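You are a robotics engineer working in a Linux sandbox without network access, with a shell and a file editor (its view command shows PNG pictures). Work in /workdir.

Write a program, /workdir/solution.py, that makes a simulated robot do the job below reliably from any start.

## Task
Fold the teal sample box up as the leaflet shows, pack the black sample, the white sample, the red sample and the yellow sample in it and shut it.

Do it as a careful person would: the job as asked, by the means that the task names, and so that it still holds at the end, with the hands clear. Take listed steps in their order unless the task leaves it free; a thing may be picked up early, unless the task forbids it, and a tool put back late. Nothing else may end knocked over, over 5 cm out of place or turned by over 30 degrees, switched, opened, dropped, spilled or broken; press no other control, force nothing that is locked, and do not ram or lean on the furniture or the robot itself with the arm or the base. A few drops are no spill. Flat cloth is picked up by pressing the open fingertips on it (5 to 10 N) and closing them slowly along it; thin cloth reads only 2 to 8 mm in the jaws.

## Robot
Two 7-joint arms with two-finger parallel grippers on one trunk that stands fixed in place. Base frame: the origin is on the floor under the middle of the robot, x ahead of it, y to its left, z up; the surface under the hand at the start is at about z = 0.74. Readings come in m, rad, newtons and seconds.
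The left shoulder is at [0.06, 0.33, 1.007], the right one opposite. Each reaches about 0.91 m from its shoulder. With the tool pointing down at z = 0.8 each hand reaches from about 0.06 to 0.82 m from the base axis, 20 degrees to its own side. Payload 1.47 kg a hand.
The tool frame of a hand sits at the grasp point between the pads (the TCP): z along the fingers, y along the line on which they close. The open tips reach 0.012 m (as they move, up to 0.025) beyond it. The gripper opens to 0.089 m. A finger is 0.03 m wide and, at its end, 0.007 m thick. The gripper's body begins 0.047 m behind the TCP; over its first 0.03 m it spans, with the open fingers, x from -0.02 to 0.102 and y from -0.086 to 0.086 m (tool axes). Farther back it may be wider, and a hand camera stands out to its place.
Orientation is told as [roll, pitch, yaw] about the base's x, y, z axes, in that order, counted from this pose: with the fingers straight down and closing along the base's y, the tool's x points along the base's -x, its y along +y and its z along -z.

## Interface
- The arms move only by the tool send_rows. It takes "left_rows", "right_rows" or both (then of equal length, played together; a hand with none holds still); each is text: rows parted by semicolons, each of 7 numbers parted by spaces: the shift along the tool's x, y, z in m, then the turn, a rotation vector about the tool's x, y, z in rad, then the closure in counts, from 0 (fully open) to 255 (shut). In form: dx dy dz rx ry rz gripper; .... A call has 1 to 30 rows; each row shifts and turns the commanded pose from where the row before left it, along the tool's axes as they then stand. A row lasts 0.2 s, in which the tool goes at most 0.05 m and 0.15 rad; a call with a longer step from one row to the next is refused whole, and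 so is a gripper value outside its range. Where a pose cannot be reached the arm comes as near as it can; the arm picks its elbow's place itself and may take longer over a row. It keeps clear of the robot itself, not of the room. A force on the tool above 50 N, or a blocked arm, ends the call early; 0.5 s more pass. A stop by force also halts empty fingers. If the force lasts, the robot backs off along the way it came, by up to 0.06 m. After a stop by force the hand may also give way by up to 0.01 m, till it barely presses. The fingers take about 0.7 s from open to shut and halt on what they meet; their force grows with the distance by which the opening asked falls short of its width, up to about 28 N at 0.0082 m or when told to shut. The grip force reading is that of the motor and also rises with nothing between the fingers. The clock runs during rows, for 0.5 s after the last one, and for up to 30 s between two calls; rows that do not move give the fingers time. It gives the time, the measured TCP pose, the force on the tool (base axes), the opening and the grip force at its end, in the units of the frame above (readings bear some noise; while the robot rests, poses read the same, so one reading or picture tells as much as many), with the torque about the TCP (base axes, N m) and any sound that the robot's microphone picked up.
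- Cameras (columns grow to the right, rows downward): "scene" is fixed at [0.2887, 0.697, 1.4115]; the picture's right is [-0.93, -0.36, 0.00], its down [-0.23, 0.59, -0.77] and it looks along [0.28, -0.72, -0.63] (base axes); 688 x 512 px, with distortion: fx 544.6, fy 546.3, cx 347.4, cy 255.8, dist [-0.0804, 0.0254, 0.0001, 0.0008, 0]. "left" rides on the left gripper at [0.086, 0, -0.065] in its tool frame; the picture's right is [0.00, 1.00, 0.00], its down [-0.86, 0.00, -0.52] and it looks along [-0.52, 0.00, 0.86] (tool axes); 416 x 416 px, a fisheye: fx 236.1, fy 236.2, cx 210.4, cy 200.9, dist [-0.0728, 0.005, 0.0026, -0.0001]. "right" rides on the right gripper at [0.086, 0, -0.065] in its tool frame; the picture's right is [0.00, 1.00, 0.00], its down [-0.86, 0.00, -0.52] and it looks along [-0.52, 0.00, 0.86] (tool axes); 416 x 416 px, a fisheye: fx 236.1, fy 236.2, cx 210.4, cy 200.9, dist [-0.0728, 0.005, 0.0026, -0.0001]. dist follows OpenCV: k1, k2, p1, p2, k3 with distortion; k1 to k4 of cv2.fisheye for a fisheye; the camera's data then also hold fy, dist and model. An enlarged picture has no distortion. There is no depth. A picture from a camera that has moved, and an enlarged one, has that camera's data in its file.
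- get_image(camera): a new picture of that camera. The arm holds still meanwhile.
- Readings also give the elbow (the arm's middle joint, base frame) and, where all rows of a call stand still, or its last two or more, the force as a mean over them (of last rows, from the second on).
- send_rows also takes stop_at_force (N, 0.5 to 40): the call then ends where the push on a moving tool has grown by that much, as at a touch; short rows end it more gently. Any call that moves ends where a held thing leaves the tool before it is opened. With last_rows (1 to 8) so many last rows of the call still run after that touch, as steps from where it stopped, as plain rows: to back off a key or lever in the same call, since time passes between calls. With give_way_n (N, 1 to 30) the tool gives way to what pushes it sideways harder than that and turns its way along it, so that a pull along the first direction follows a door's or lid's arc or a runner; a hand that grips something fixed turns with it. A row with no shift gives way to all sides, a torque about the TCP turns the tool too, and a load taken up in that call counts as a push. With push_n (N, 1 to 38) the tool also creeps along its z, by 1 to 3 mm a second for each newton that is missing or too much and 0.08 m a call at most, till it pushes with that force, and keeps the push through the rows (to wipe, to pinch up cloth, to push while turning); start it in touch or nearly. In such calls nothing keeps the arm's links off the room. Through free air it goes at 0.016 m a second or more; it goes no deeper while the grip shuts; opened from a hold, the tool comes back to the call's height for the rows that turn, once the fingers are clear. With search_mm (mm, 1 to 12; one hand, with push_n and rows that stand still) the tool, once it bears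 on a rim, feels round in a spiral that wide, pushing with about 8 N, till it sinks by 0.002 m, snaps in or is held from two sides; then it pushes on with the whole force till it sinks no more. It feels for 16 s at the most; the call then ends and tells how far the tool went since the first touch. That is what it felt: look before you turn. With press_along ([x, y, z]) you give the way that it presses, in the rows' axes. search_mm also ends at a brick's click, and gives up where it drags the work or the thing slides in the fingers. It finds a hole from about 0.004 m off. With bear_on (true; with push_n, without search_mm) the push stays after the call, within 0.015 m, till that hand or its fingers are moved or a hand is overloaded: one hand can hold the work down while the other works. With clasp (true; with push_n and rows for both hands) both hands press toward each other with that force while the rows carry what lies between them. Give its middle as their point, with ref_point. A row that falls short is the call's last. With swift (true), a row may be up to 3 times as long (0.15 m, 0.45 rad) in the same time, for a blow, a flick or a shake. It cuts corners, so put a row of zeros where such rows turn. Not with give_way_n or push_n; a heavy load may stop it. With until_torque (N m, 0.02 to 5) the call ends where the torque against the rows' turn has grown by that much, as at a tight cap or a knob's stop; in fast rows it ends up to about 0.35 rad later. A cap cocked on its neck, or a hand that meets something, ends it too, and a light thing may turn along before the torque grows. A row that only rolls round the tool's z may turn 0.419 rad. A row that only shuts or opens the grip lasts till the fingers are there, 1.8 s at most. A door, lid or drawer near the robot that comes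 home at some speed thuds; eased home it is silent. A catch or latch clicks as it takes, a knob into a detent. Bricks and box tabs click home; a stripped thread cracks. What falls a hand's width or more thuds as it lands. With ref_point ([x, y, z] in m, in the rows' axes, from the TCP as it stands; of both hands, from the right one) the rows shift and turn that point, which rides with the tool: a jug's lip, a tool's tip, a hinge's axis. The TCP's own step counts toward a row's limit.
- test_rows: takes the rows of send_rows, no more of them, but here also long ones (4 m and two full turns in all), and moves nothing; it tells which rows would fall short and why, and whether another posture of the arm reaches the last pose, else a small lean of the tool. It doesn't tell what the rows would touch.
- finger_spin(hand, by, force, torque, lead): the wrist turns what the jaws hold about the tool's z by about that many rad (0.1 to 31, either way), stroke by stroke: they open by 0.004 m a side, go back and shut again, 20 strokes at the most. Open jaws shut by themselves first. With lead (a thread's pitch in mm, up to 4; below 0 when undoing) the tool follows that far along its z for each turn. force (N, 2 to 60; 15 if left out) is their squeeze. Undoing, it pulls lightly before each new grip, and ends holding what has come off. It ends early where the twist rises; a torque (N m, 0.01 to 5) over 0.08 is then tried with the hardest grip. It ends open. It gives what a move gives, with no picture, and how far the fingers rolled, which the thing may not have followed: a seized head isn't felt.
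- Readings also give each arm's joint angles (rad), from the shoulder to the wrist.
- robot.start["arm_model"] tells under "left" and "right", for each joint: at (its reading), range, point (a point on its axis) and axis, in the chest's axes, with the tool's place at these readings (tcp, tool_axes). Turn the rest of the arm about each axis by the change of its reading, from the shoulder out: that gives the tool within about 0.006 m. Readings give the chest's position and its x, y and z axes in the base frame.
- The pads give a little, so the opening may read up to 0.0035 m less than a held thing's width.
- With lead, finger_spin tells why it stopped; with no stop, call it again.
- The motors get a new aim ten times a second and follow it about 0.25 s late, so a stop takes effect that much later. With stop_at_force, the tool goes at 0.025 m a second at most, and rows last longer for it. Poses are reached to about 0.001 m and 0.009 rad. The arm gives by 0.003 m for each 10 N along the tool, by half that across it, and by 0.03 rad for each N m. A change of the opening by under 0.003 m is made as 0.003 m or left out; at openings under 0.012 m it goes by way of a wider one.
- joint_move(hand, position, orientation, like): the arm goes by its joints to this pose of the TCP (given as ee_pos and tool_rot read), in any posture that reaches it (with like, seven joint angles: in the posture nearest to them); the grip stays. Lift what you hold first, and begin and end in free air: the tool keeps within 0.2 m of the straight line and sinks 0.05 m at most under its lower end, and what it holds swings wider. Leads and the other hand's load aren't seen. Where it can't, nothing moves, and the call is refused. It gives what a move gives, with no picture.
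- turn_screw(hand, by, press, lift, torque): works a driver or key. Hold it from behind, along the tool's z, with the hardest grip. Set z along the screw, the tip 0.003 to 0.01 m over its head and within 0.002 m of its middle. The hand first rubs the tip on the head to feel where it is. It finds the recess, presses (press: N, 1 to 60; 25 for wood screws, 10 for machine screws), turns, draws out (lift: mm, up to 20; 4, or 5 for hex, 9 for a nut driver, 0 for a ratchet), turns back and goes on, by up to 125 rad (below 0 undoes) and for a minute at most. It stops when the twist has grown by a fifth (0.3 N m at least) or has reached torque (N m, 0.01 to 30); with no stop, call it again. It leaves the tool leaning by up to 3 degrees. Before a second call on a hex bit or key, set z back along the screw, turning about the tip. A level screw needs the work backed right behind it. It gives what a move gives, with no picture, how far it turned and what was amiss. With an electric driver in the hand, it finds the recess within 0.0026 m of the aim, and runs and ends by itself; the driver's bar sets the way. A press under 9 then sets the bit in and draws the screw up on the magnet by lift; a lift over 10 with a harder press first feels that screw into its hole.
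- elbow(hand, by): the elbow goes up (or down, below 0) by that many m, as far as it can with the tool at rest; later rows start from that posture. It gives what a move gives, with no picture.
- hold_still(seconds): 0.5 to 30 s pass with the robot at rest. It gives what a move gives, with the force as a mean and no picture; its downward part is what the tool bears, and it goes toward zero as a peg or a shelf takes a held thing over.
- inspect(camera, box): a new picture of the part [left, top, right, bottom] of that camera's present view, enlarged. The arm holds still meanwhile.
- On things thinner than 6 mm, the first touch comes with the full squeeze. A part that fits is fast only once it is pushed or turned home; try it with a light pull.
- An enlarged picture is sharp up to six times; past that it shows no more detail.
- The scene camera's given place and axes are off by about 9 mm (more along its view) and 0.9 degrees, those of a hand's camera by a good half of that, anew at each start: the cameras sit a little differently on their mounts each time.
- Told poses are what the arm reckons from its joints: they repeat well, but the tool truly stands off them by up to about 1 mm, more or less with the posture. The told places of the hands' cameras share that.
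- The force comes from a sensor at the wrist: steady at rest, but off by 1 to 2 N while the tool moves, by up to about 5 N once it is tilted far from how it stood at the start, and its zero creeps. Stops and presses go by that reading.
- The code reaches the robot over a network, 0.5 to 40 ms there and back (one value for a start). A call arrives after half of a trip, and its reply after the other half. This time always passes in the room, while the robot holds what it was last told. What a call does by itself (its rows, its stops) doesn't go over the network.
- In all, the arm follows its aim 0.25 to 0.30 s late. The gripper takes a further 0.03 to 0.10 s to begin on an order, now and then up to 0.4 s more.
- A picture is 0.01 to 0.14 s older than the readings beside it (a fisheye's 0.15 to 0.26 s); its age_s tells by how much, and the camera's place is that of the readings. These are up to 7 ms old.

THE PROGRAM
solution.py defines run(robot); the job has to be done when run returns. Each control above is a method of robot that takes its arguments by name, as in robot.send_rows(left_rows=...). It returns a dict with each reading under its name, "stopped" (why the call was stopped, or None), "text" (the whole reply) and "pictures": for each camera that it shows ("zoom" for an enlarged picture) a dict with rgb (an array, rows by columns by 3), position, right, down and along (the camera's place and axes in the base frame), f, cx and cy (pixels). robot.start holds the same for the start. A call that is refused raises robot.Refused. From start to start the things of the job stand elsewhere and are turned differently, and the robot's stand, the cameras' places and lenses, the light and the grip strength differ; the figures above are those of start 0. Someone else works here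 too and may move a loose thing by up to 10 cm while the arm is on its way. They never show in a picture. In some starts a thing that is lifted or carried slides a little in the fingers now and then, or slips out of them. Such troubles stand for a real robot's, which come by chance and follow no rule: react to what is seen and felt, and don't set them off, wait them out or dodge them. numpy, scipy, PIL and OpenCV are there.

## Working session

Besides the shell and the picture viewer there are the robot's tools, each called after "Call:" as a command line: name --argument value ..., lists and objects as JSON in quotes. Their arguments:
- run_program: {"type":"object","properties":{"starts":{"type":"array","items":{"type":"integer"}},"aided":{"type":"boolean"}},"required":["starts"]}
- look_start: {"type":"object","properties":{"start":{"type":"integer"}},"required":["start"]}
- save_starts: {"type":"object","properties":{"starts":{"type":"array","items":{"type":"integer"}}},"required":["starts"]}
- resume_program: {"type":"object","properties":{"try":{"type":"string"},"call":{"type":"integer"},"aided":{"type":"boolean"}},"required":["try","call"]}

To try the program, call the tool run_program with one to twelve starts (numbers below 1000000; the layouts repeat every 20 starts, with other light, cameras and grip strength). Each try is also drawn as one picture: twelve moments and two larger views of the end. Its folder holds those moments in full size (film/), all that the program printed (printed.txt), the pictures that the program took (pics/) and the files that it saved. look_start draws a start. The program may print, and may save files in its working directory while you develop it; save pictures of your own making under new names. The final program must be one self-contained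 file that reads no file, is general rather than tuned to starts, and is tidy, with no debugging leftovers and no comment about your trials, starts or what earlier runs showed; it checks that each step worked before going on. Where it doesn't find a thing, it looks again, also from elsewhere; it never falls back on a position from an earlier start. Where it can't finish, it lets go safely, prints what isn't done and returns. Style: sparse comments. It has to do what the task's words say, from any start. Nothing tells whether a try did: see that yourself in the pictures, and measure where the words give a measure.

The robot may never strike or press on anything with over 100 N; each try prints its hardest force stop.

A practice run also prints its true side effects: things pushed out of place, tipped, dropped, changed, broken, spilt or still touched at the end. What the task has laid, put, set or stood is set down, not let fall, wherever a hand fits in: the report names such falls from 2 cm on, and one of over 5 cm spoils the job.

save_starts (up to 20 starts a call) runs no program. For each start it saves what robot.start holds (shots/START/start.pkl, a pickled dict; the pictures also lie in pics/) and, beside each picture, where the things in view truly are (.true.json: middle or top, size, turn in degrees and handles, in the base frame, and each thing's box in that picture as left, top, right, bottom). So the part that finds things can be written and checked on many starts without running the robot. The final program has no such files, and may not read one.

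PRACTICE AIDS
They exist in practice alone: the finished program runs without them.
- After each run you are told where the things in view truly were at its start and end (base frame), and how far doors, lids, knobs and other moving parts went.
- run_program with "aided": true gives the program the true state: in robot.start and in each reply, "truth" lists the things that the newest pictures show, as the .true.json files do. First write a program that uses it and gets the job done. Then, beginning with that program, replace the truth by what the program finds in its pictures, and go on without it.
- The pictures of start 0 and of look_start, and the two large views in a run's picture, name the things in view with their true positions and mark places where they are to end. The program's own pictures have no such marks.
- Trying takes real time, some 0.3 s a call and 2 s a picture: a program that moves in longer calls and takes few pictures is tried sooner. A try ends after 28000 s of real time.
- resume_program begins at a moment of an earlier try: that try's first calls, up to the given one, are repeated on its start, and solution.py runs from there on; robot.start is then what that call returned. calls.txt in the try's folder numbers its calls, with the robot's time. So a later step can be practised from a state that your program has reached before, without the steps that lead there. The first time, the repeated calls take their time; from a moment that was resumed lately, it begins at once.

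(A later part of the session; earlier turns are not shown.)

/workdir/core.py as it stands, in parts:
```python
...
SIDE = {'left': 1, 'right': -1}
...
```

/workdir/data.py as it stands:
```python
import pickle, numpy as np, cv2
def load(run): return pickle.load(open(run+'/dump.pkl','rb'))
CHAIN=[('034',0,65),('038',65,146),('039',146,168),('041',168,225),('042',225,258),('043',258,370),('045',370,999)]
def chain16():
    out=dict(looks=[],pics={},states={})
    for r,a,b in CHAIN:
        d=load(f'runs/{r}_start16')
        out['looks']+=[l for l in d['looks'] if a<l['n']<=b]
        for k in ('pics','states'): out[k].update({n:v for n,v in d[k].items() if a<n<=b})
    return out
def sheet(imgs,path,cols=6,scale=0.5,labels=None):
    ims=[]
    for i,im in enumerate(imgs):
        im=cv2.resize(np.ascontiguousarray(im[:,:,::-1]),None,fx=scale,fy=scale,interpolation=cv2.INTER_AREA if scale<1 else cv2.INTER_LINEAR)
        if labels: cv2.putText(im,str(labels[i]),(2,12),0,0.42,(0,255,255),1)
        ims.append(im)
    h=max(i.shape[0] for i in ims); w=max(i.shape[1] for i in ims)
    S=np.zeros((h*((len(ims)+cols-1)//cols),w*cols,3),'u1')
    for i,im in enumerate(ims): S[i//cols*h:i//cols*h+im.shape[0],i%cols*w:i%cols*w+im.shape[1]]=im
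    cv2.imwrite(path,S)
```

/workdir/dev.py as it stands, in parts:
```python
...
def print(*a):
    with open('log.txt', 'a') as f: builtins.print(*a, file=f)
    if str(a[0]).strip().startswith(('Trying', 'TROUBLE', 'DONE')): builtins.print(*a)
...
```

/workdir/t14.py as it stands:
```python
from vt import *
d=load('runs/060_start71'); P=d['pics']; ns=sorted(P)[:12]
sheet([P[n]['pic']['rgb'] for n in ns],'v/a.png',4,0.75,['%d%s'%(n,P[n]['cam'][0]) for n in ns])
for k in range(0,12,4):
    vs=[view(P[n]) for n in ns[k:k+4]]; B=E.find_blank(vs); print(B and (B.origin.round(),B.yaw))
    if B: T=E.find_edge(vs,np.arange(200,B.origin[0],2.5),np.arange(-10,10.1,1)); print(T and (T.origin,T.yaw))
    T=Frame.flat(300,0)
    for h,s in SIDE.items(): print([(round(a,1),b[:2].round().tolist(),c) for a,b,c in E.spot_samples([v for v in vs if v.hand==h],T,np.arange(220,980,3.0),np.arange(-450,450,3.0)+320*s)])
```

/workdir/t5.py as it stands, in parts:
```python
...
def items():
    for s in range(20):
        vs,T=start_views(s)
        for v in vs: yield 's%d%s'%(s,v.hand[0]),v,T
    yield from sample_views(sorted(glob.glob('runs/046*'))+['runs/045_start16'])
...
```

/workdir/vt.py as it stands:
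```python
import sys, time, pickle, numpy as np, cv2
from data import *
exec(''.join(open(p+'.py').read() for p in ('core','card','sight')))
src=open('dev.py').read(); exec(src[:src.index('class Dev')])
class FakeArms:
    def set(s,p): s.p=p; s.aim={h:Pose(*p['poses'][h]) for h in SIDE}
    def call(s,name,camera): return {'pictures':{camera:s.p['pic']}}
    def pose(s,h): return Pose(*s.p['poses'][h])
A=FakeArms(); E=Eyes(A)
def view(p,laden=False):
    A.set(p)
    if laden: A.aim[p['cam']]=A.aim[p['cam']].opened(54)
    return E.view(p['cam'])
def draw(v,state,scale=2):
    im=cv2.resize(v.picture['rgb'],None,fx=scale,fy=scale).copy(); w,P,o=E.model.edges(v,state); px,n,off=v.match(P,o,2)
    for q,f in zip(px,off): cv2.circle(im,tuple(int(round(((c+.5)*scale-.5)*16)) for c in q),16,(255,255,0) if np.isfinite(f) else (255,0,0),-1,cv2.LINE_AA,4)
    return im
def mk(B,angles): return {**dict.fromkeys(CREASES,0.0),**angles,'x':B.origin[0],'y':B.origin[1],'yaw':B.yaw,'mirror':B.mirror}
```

View /workdir/v/a.png

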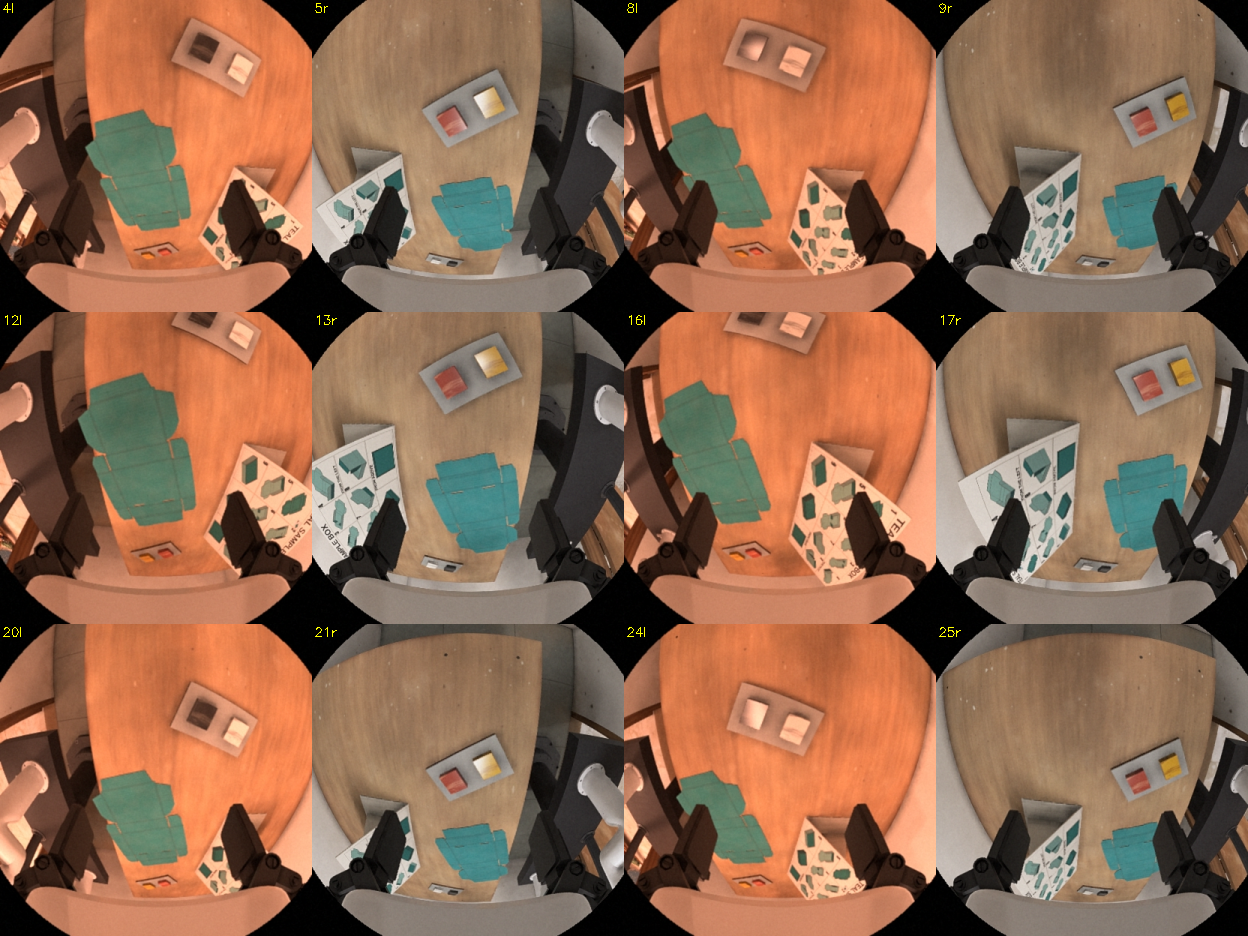

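```bash
cd /workdir && rm -f log.txt && sed -i "s/^class FakeArms:/import builtins; print=builtins.print\nclass FakeArms:/" vt.py && python3 t14.py; ls shots | tr '\n' ' '; cat t3.py | head -12
```

```text
None
[(np.float64(3.7), [658.0, 476.0], 'red'), (np.float64(2.2), [556.0, 488.0], 'red'), (np.float64(1.8), [712.0, 2.0], 'black'), (np.float64(1.7), [712.0, -49.0], 'black'), (np.float64(1.7), [574.0, 539.0], 'red'), (np.float64(1.7), [730.0, 89.0], 'black'), (np.float64(1.6), [859.0, 74.0], 'red'), (np.float64(1.6), [715.0, 161.0], 'red')]
[(np.float64(3.8), [427.0, -383.0], 'yellow'), (np.float64(2.4), [514.0, -335.0], 'red'), (np.float64(2.0), [697.0, -143.0], None), (np.float64(1.8), [721.0, -188.0], 'white'), (np.float64(1.5), [763.0, -158.0], 'white'), (np.float64(1.3), [739.0, -14.0], 'white'), (np.float64(1.3), [874.0, -77.0], None), (np.float64(1.3), [739.0, 40.0], None)]
None
[(np.float64(3.5), [661.0, 470.0], 'red'), (np.float64(2.7), [733.0, 110.0], 'black'), (np.float64(2.5), [550.0, 473.0], 'red'), (np.float64(1.9), [709.0, 65.0], 'white'), (np.float64(1.8), [715.0, -43.0], 'black'), (np.float64(1.8), [712.0, 8.0], 'black'), (np.float64(1.8), [715.0, 158.0], 'black'), (np.float64(1.5), [784.0, 113.0], 'red')]
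[(np.float64(3.7), [427.0, -383.0], 'yellow'), (np.float64(2.5), [511.0, -335.0], 'red'), (np.float64(2.1), [724.0, -65.0], 'white'), (np.float64(1.9), [709.0, -146.0], None), (np.float64(1.9), [757.0, -107.0], 'black'), (np.float64(1.7), [688.0, -215.0], 'white'), (np.float64(1.6), [823.0, -119.0], None), (np.float64(1.6), [805.0, -62.0], 'white')]
None
[(np.float64(3.7), [658.0, 476.0], 'red'), (np.float64(2.3), [571.0, 512.0], 'red'), (np.float64(1.7), [694.0, -100.0], 'white'), (np.float64(1.6), [712.0, -52.0], 'black'), (np.float64(1.6), [733.0, 104.0], 'black'), (np.float64(1.6), [712.0, -1.0], 'black'), (np.float64(1.5), [313.0, 368.0], 'red'), (np.float64(1.4), [706.0, 53.0], 'white')]
[(np.float64(3.6), [514.0, -332.0], 'red'), (np.float64(3.2), [427.0, -380.0], 'yellow'), (np.float64(1.8), [700.0, -140.0], None), (np.float64(1.5), [739.0, 58.0], None), (np.float64(1.5), [439.0, -434.0], 'black'), (np.float64(1.5), [793.0, 1.0], 'black'), (np.float64(1.5), [754.0, 127.0], 'white'), (np.float64(1.4), [715.0, 10.0], None)]
0 1 10 11 12 13 14 15 16 17 18 19 2 3 4 5 6 7 8 9 from vt import *
import json,glob
def start_views(s):
    st=pickle.load(open(f'shots/{s}/start.pkl','rb')); arms=Arms.__new__(Arms); arms.now=st
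    balls=[b for h in SIDE for b in hand_balls(arms.pose(h))]
    T={}
    for f in glob.glob(f'shots/{s}/**/*.true.json',recursive=True):
        j=json.load(open(f)); j=j if isinstance(j,list) else j.get('things',j)
        for t in j: T[t['name']]=t
    return [View(h,st['pictures'][h],np.zeros(6),balls) for h in SIDE],T
if __name__=='__main__':
  for s in range(20):
```

Call:
save_starts --starts '[5000,5001,5002,5003,5004,5005,5006,5007,5008,5009,5010,5011,5012,5013,5014,5015,5016,5017,5018,5019]'

```text
shots/5000: start.pkl, pics/000_scene.true.json, pics/000_right.true.json, pics/000_left.true.json
shots/5001: start.pkl, pics/000_scene.true.json, pics/000_right.true.json, pics/000_left.true.json
shots/5002: start.pkl, pics/000_scene.true.json, pics/000_right.true.json, pics/000_left.true.json
shots/5003: start.pkl, pics/000_scene.true.json, pics/000_right.true.json, pics/000_left.true.json
shots/5004: start.pkl, pics/000_scene.true.json, pics/000_right.true.json, pics/000_left.true.json
shots/5005: start.pkl, pics/000_scene.true.json, pics/000_right.true.json, pics/000_left.true.json
shots/5006: start.pkl, pics/000_scene.true.json, pics/000_right.true.json, pics/000_left.true.json
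shots/5007: start.pkl, pics/000_scene.true.json, pics/000_right.true.json, pics/000_left.true.json
shots/5008: start.pkl, pics/000_scene.true.json, pics/000_right.true.json, pics/000_left.true.json
shots/5009: start.pkl, pics/000_scene.true.json, pics/000_right.true.json, pics/000_left.true.json
shots/5010: start.pkl, pics/000_scene.true.json, pics/000_right.true.json, pics/000_left.true.json
shots/5011: start.pkl, pics/000_scene.true.json, pics/000_right.true.json, pics/000_left.true.json
shots/5012: start.pkl, pics/000_scene.true.json, pics/000_right.true.json, pics/000_left.true.json
shots/5013: start.pkl, pics/000_scene.true.json, pics/000_right.true.json, pics/000_left.true.json
shots/5014: start.pkl, pics/000_scene.true.json, pics/000_right.true.json, pics/000_left.true.json
shots/5015: start.pkl, pics/000_scene.true.json, pics/000_right.true.json, pics/000_left.true.json
shots/5016: start.pkl, pics/000_scene.true.json, pics/000_right.true.json, pics/000_left.true.json
shots/5017: start.pkl, pics/000_scene.true.json, pics/000_right.true.json, pics/000_left.true.json
shots/5018: start.pkl, pics/000_scene.true.json, pics/000_right.true.json, pics/000_left.true.json
shots/5019: start.pkl, pics/000_scene.true.json, pics/000_right.true.json, pics/000_left.true.json
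```

Call:
save_starts --starts '[5020,5021,5022,5023,5024,5025,5026,5027,5028,5029,5030,5031,5032,5033,5034,5035,5036,5037,5038,5039]'

```text
shots/5020: start.pkl, pics/000_scene.true.json, pics/000_right.true.json, pics/000_left.true.json
shots/5021: start.pkl, pics/000_scene.true.json, pics/000_right.true.json, pics/000_left.true.json
shots/5022: start.pkl, pics/000_scene.true.json, pics/000_right.true.json, pics/000_left.true.json
shots/5023: start.pkl, pics/000_scene.true.json, pics/000_right.true.json, pics/000_left.true.json
shots/5024: start.pkl, pics/000_scene.true.json, pics/000_right.true.json, pics/000_left.true.json
shots/5025: start.pkl, pics/000_scene.true.json, pics/000_right.true.json, pics/000_left.true.json
shots/5026: start.pkl, pics/000_scene.true.json, pics/000_right.true.json, pics/000_left.true.json
shots/5027: start.pkl, pics/000_scene.true.json, pics/000_right.true.json, pics/000_left.true.json
shots/5028: start.pkl, pics/000_scene.true.json, pics/000_right.true.json, pics/000_left.true.json
shots/5029: start.pkl, pics/000_scene.true.json, pics/000_right.true.json, pics/000_left.true.json
shots/5030: start.pkl, pics/000_scene.true.json, pics/000_right.true.json, pics/000_left.true.json
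shots/5031: start.pkl, pics/000_scene.true.json, pics/000_right.true.json, pics/000_left.true.json
shots/5032: start.pkl, pics/000_scene.true.json, pics/000_right.true.json, pics/000_left.true.json
shots/5033: start.pkl, pics/000_scene.true.json, pics/000_right.true.json, pics/000_left.true.json
shots/5034: start.pkl, pics/000_scene.true.json, pics/000_right.true.json, pics/000_left.true.json
shots/5035: start.pkl, pics/000_scene.true.json, pics/000_right.true.json, pics/000_left.true.json
shots/5036: start.pkl, pics/000_scene.true.json, pics/000_right.true.json, pics/000_left.true.json
shots/5037: start.pkl, pics/000_scene.true.json, pics/000_right.true.json, pics/000_left.true.json
shots/5038: start.pkl, pics/000_scene.true.json, pics/000_right.true.json, pics/000_left.true.json
shots/5039: start.pkl, pics/000_scene.true.json, pics/000_right.true.json, pics/000_left.true.json
```

Call:
save_starts --starts '[5040,5041,5042,5043,5044,5045,5046,5047,5048,5049,5050,5051,5052,5053,5054,5055,5056,5057,5058,5059]'

```text
shots/5040: start.pkl, pics/000_scene.true.json, pics/000_right.true.json, pics/000_left.true.json
shots/5041: start.pkl, pics/000_scene.true.json, pics/000_right.true.json, pics/000_left.true.json
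shots/5042: start.pkl, pics/000_scene.true.json, pics/000_right.true.json, pics/000_left.true.json
shots/5043: start.pkl, pics/000_scene.true.json, pics/000_right.true.json, pics/000_left.true.json
shots/5044: start.pkl, pics/000_scene.true.json, pics/000_right.true.json, pics/000_left.true.json
shots/5045: start.pkl, pics/000_scene.true.json, pics/000_right.true.json, pics/000_left.true.json
shots/5046: start.pkl, pics/000_scene.true.json, pics/000_right.true.json, pics/000_left.true.json
shots/5047: start.pkl, pics/000_scene.true.json, pics/000_right.true.json, pics/000_left.true.json
shots/5048: start.pkl, pics/000_scene.true.json, pics/000_right.true.json, pics/000_left.true.json
shots/5049: start.pkl, pics/000_scene.true.json, pics/000_right.true.json, pics/000_left.true.json
shots/5050: start.pkl, pics/000_scene.true.json, pics/000_right.true.json, pics/000_left.true.json
shots/5051: start.pkl, pics/000_scene.true.json, pics/000_right.true.json, pics/000_left.true.json
shots/5052: start.pkl, pics/000_scene.true.json, pics/000_right.true.json, pics/000_left.true.json
shots/5053: start.pkl, pics/000_scene.true.json, pics/000_right.true.json, pics/000_left.true.json
shots/5054: start.pkl, pics/000_scene.true.json, pics/000_right.true.json, pics/000_left.true.json
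shots/5055: start.pkl, pics/000_scene.true.json, pics/000_right.true.json, pics/000_left.true.json
shots/5056: start.pkl, pics/000_scene.true.json, pics/000_right.true.json, pics/000_left.true.json
shots/5057: start.pkl, pics/000_scene.true.json, pics/000_right.true.json, pics/000_left.true.json
shots/5058: start.pkl, pics/000_scene.true.json, pics/000_right.true.json, pics/000_left.true.json
shots/5059: start.pkl, pics/000_scene.true.json, pics/000_right.true.json, pics/000_left.true.json
```

Call:
save_starts --starts '[5060,5061,5062,5063,5064,5065,5066,5067,5068,5069,5070,5071,5072,5073,5074,5075,5076,5077,5078,5079]'

```text
shots/5060: start.pkl, pics/000_scene.true.json, pics/000_right.true.json, pics/000_left.true.json
shots/5061: start.pkl, pics/000_scene.true.json, pics/000_right.true.json, pics/000_left.true.json
shots/5062: start.pkl, pics/000_scene.true.json, pics/000_right.true.json, pics/000_left.true.json
shots/5063: start.pkl, pics/000_scene.true.json, pics/000_right.true.json, pics/000_left.true.json
shots/5064: start.pkl, pics/000_scene.true.json, pics/000_right.true.json, pics/000_left.true.json
shots/5065: start.pkl, pics/000_scene.true.json, pics/000_right.true.json, pics/000_left.true.json
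shots/5066: start.pkl, pics/000_scene.true.json, pics/000_right.true.json, pics/000_left.true.json
shots/5067: start.pkl, pics/000_scene.true.json, pics/000_right.true.json, pics/000_left.true.json
shots/5068: start.pkl, pics/000_scene.true.json, pics/000_right.true.json, pics/000_left.true.json
shots/5069: start.pkl, pics/000_scene.true.json, pics/000_right.true.json, pics/000_left.true.json
shots/5070: start.pkl, pics/000_scene.true.json, pics/000_right.true.json, pics/000_left.true.json
shots/5071: start.pkl, pics/000_scene.true.json, pics/000_right.true.json, pics/000_left.true.json
shots/5072: start.pkl, pics/000_scene.true.json, pics/000_right.true.json, pics/000_left.true.json
shots/5073: start.pkl, pics/000_scene.true.json, pics/000_right.true.json, pics/000_left.true.json
shots/5074: start.pkl, pics/000_scene.true.json, pics/000_right.true.json, pics/000_left.true.json
shots/5075: start.pkl, pics/000_scene.true.json, pics/000_right.true.json, pics/000_left.true.json
shots/5076: start.pkl, pics/000_scene.true.json, pics/000_right.true.json, pics/000_left.true.json
shots/5077: start.pkl, pics/000_scene.true.json, pics/000_right.true.json, pics/000_left.true.json
shots/5078: start.pkl, pics/000_scene.true.json, pics/000_right.true.json, pics/000_left.true.json
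shots/5079: start.pkl, pics/000_scene.true.json, pics/000_right.true.json, pics/000_left.true.json
```

```bash
cd /workdir && cat > t15.py <<'EOF'
from vt import *
import os
rows=[]
for s in sorted(map(int,os.listdir('shots'))):
    st=pickle.load(open(f'shots/{s}/start.pkl','rb'))
    for h in SIDE:
        im=st['pictures'][h]['rgb']; b=np.median(im[375:400,150:270].reshape(-1,3),0); rows.append((s,h,b,im,st['pictures'][h]['cx'],st['pictures'][h]['cy']))
B=np.array([r[2] for r in rows]); rb=np.log(B[:,0]/B[:,2]); gm=np.log(B[:,1]/np.sqrt(B[:,0]*B[:,2]))
q=(0,2,10,25,50,75,90,98,100)
print(len(rows)); print('rb',np.percentile(rb,q).round(2)); print('gm',np.percentile(gm,q).round(2)); print('level',np.percentile(B[:,1],q)); print('cy',np.percentile([r[5] for r in rows],q).round(),{r[3].shape for r in rows})
sharp=[cv2.Laplacian(cv2.GaussianBlur(np.float32(r[3][...,1]),(0,0),1),-1).std()/r[3].mean() for r in rows]
pickd=list(np.argsort(rb)[[0,1,-3,-2,-1]])+list(np.argsort(gm)[[0,1,-2,-1]])+list(np.argsort(B[:,1])[[0,1,-2,-1]])+list(np.argsort(sharp)[[0,1]])
sheet([rows[i][3] for i in pickd],'v/a.png',5,0.6,['%d%s %s'%(rows[i][0],rows[i][1][0],B[i].astype(int)) for i in pickd])
P=load('runs/060_start71')['pics']
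print([np.median(P[n]['pic']['rgb'][375:400,150:270].reshape(-1,3),0).astype(int).tolist() for n in sorted(P)[:8]])
EOF
python3 t15.py
```

```text
200
rb [-0.19 -0.09 -0.04  0.01  0.06  0.1   0.14  0.18  0.24]
gm [-0.03 -0.02 -0.01 -0.01  0.    0.01  0.02  0.04  0.09]
level [ 88.   96.  104.9 117.  134.  153.5 177.  201.  210. ]
cy [201. 201. 201. 201. 201. 201. 201. 201. 201.] {(416, 416, 3)}
[[206, 134, 102], [142, 130, 120], [195, 127, 96], [132, 120, 110], [198, 129, 98], [144, 131, 121], [204, 133, 101], [143, 129, 118]]
```

View /workdir/v/a.png

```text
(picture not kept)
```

```bash
cd /workdir && cat > t16.py <<'EOF'
from vt import *
for r in ('060_start71','060_start72','060_start66','060_start63','059_start78','059_start48','049_start30','050_start29'):
    P=load('runs/'+r)['pics']
    for h in SIDE:
        B=np.array([np.median(p['pic']['rgb'][375:400,150:270].reshape(-1,3),0) for p in P.values() if p['cam']==h])
        print(r,h[0],len(B),'r/g',np.percentile(np.log(B[:,0]/B[:,1]),(0,10,50,90,100)).round(2),'b/g',np.percentile(np.log(B[:,2]/B[:,1]),(0,10,50,90,100)).round(2),'g',np.percentile(B[:,1],(0,50,100)))
EOF
python3 t16.py; ls runs/060_start71/pics | head -5
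```

```text
060_start71 l 18 r/g [0.42 0.43 0.43 0.44 0.44] b/g [-0.29 -0.28 -0.28 -0.27 -0.27] g [112. 126. 138.]
060_start71 r 18 r/g [0.08 0.08 0.09 0.1  0.11] b/g [-0.09 -0.09 -0.08 -0.07 -0.07] g [120.  126.5 136. ]
060_start72 l 33 r/g [-0.67 -0.52  0.1   0.19  0.24] b/g [-0.29 -0.24 -0.12 -0.07 -0.07] g [ 18.  29. 140.]
060_start72 r 59 r/g [-0.03 -0.02  0.03  0.05  0.07] b/g [-0.1  -0.09 -0.07 -0.03 -0.03] g [ 91. 119. 159.]
060_start66 l 34 r/g [-0.01  0.    0.06  0.08  0.08] b/g [-0.09 -0.08 -0.07 -0.03 -0.01] g [103. 123. 142.]
060_start66 r 36 r/g [0.01 0.03 0.06 0.09 0.11] b/g [-0.12 -0.1  -0.09 -0.07 -0.04] g [ 84. 106. 132.]
060_start63 l 35 r/g [0.05 0.11 0.14 0.15 0.18] b/g [-0.2  -0.17 -0.16 -0.13 -0.12] g [103. 118. 136.]
060_start63 r 34 r/g [0.05 0.06 0.11 0.12 0.15] b/g [-0.19 -0.16 -0.15 -0.13 -0.11] g [112. 127. 166.]
059_start78 l 34 r/g [0.01 0.02 0.05 0.06 0.08] b/g [-0.06 -0.05 -0.02  0.02  0.03] g [102.  120.5 147. ]
059_start78 r 35 r/g [0.01 0.03 0.09 0.14 0.19] b/g [-0.24 -0.15 -0.1  -0.08 -0.06] g [ 68.  87. 116.]
059_start48 l 34 r/g [-0.86 -0.65  0.03  0.08  0.11] b/g [-0.27 -0.19 -0.13 -0.1  -0.08] g [ 28.   49.5 182. ]
059_start48 r 37 r/g [-0.57 -0.05  0.04  0.11  0.15] b/g [-0.24 -0.22 -0.16 -0.11 -0.09] g [ 78. 115. 190.]
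049_start30 l 34 r/g [0.   0.   0.05 0.06 0.08] b/g [-0.1  -0.09 -0.08 -0.03 -0.02] g [ 96.  108.5 136. ]
049_start30 r 33 r/g [0.03 0.04 0.1  0.12 0.14] b/g [-0.15 -0.12 -0.1  -0.05 -0.03] g [ 91. 109. 129.]
050_start29 l 40 r/g [0.07 0.1  0.13 0.15 0.16] b/g [-0.14 -0.13 -0.12 -0.08 -0.06] g [ 98. 110. 130.]
050_start29 r 38 r/g [-0.69 -0.65  0.06  0.11  0.18] b/g [-0.27 -0.14 -0.08 -0.05 -0.03] g [ 20.  37. 152.]
000_left.json
000_left.png
000_right.json
000_right.png
000_scene.json
```

Call:
look_start --start 71

```text
time: 0.0
left_ee_pos: [0.322, 0.6329, 1.0548]
left_tool_rot: [-0.002, 0.0, 0.0]
left_ft_force: [0.0, 0.0, 0.0]
left_torque: [0.0, 0.0, 0.0]
left_grip_width: 0.0889
left_grasp_force: 0.0
left_joint angles: [-0.524, -0.279, -0.29, 2.063, -0.08, 1.347, 2.356]
left_elbow: [0.0241, 0.3271, 1.3029]
right_ee_pos: [0.4461, -0.1227, 0.9765]
right_tool_rot: [0.0, 0.0, -0.002]
right_ft_force: [0.0, 0.0, 0.0]
right_torque: [0.0, 0.0, 0.0]
right_grip_width: 0.0889
right_grasp_force: 0.0
right_joint angles: [0.623, -0.11, -0.126, 2.135, -0.016, 1.115, -2.635]
right_elbow: [0.0798, -0.324, 1.3039]
chest position: [0.0002, 0.0001, 1.007]
chest axes: [[1.0, 0.0, 0.0], [0.0, 1.0, 0.0], [0.0, 0.0, 1.0]]
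pictures: runs/065_start71/pics/000_scene.png, runs/065_start71/pics/000_right.png, runs/065_start71/pics/000_left.png
```

```bash
cd /workdir && cat > t17.py <<'EOF'
from vt import *
ims=[cv2.imread('runs/065_start71/pics/000_left.png')[:,:,::-1]];lab=['71 start l']
for r,h in (('060_start72','left'),('059_start48','left'),('050_start29','right')):
    P={n:p for n,p in load('runs/'+r)['pics'].items() if p['cam']==h}; ns=sorted(P)
    rg=[np.log(np.divide(*np.median(P[n]['pic']['rgb'][375:400,150:270].reshape(-1,3),0)[:2])) for n in ns]
    print(r,np.round(rg[:10],2))
    for n in (ns[0],ns[int(np.argmin(rg))],ns[-3]): ims.append(P[n]['pic']['rgb']); lab.append(r[-2:]+':%d'%n)
sheet(ims,'v/a.png',5,0.6,lab)
EOF
python3 t17.py
```

```text
060_start72 [0.07 0.08 0.08 0.1  0.07 0.06 0.07 0.07 0.1  0.05]
059_start48 [0.03 0.03 0.03 0.08 0.03 0.03 0.03 0.03 0.03 0.08]
050_start29 [0.06 0.06 0.06 0.18 0.06 0.06 0.06 0.06 0.08 0.1 ]
```

View /workdir/v/a.png

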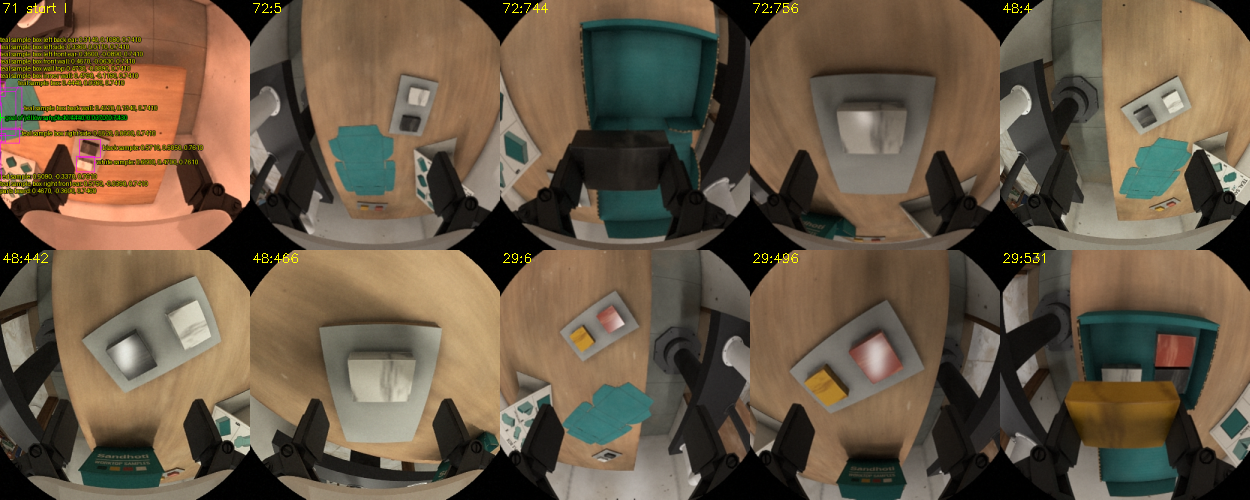

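```bash
cd /workdir && cat > t16.py <<'EOF'
from vt import *
import os,glob
def ref(im): return np.median(im[-4:,90:330].reshape(-1,3),0)
for r in sorted(glob.glob('runs/04[6-9]*')+glob.glob('runs/050*')+glob.glob('runs/05[89]*')+glob.glob('runs/060*')):
    try: P=load(r)['pics']
    except Exception: continue
    o=r[5:]
    for h in SIDE:
        B=np.array([ref(p['pic']['rgb']) for p in P.values() if p['cam']==h])
        if len(B): o+=' %s r/g %s b/g %s g %s'%(h[0],np.percentile(np.log(B[:,0]/B[:,1]),(0,50,100)).round(2),np.percentile(np.log(B[:,2]/B[:,1]),(0,50,100)).round(2),int(B[:,1].min()))
    print(o)
rows=[]
for s in sorted(map(int,os.listdir('shots'))):
    st=pickle.load(open(f'shots/{s}/start.pkl','rb'))
    for h in SIDE:
        im=st['pictures'][h]['rgb']; rows.append((s,h,ref(im),im))
B=np.array([r[2] for r in rows]); q=(0,2,10,50,90,98,100)
print(np.percentile(np.log(B[:,0]/B[:,1]),q).round(2),np.percentile(np.log(B[:,2]/B[:,1]),q).round(2),np.percentile(B[:,1],q))
EOF
python3 t16.py
```

```text
046_start26 l r/g [0.18 0.18 0.18] b/g [-0.16 -0.16 -0.16] g 119 r r/g [0.03 0.04 0.06] b/g [-0.1  -0.1  -0.09] g 101
046_start32 l r/g [-0.03  0.    0.02] b/g [-0.07 -0.04 -0.02] g 122 r r/g [-0.01  0.02  0.04] b/g [-0.06 -0.04 -0.02] g 110
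046_start38 l r/g [0.04 0.04 0.04] b/g [-0.07 -0.07 -0.07] g 131 r r/g [0.01 0.02 0.03] b/g [-0.08 -0.08 -0.06] g 112
047_start21 l r/g [0.02 0.05 0.07] b/g [-0.13 -0.11 -0.09] g 101 r r/g [0.03 0.04 0.08] b/g [-0.18 -0.15 -0.12] g 100
047_start23 l r/g [0.04 0.07 0.11] b/g [-0.09 -0.06 -0.04] g 105 r r/g [0.04 0.06 0.1 ] b/g [-0.1  -0.07 -0.05] g 101
047_start28 l r/g [-0.02  0.02  0.04] b/g [-0.11 -0.09 -0.07] g 109 r r/g [0.04 0.06 0.08] b/g [-0.09 -0.08 -0.08] g 128
047_start29 l r/g [0.1  0.12 0.13] b/g [-0.13 -0.12 -0.1 ] g 109 r r/g [0.05 0.05 0.06] b/g [-0.07 -0.07 -0.07] g 145
047_start30 l r/g [0.04 0.04 0.04] b/g [-0.07 -0.07 -0.06] g 104 r r/g [0.07 0.1  0.11] b/g [-0.11 -0.11 -0.1 ] g 97
047_start35 l r/g [0.08 0.11 0.15] b/g [-0.16 -0.13 -0.09] g 92 r r/g [0.08 0.11 0.12] b/g [-0.13 -0.12 -0.1 ] g 98
047_start46 l r/g [0.04 0.05 0.05] b/g [-0.04 -0.04 -0.04] g 127 r r/g [0.04 0.05 0.07] b/g [-0.04 -0.04 -0.03] g 116
047_start58 l r/g [-0.01  0.06  0.1 ] b/g [-0.08 -0.06 -0.04] g 93 r r/g [0.08 0.09 0.15] b/g [-0.11 -0.06 -0.04] g 100
048_start30 l r/g [0.04 0.04 0.04] b/g [-0.07 -0.07 -0.07] g 104 r r/g [0.07 0.11 0.11] b/g [-0.11 -0.1  -0.1 ] g 97
049_start30 l r/g [0.   0.05 0.07] b/g [-0.1  -0.07 -0.02] g 95 r r/g [0.03 0.1  0.12] b/g [-0.13 -0.1  -0.03] g 90
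050_start29 l r/g [0.07 0.13 0.16] b/g [-0.14 -0.12 -0.06] g 97 r r/g [0.04 0.07 0.21] b/g [-0.21 -0.09 -0.05] g 18
050_start32 l r/g [-0.01  0.    0.01] b/g [-0.06 -0.05 -0.04] g 136 r r/g [-0.05 -0.02  0.02] b/g [-0.05 -0.03  0.02] g 113
058_start57 l r/g [0.04 0.04 0.05] b/g [-0.08 -0.07 -0.07] g 106 r r/g [-0.01  0.03  0.06] b/g [-0.1  -0.09 -0.06] g 98
059_start48 l r/g [0.01 0.05 0.1 ] b/g [-0.17 -0.14 -0.09] g 121 r r/g [-0.02  0.04  0.1 ] b/g [-0.18 -0.13 -0.08] g 108
059_start78 l r/g [0.01 0.05 0.07] b/g [-0.06 -0.02  0.03] g 102 r r/g [0.01 0.08 0.12] b/g [-0.12 -0.09 -0.02] g 84
060_start63 l r/g [0.11 0.14 0.18] b/g [-0.18 -0.16 -0.12] g 101 r r/g [0.05 0.11 0.14] b/g [-0.18 -0.15 -0.11] g 110
060_start66 l r/g [-0.01  0.06  0.07] b/g [-0.08 -0.06 -0.01] g 104 r r/g [0.02 0.06 0.09] b/g [-0.13 -0.09 -0.06] g 84
060_start71 l r/g [0.43 0.43 0.44] b/g [-0.29 -0.28 -0.27] g 112 r r/g [0.08 0.09 0.11] b/g [-0.09 -0.08 -0.07] g 121
060_start72 l r/g [0.05 0.09 0.14] b/g [-0.14 -0.12 -0.07] g 81 r r/g [-0.02  0.03  0.06] b/g [-0.09 -0.07 -0.01] g 92
[-0.08 -0.05 -0.02  0.03  0.07  0.09  0.16] [-0.14 -0.1  -0.08 -0.03  0.02  0.05  0.06] [ 90.    93.98 105.   130.   161.1  183.12 202.  ]
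```

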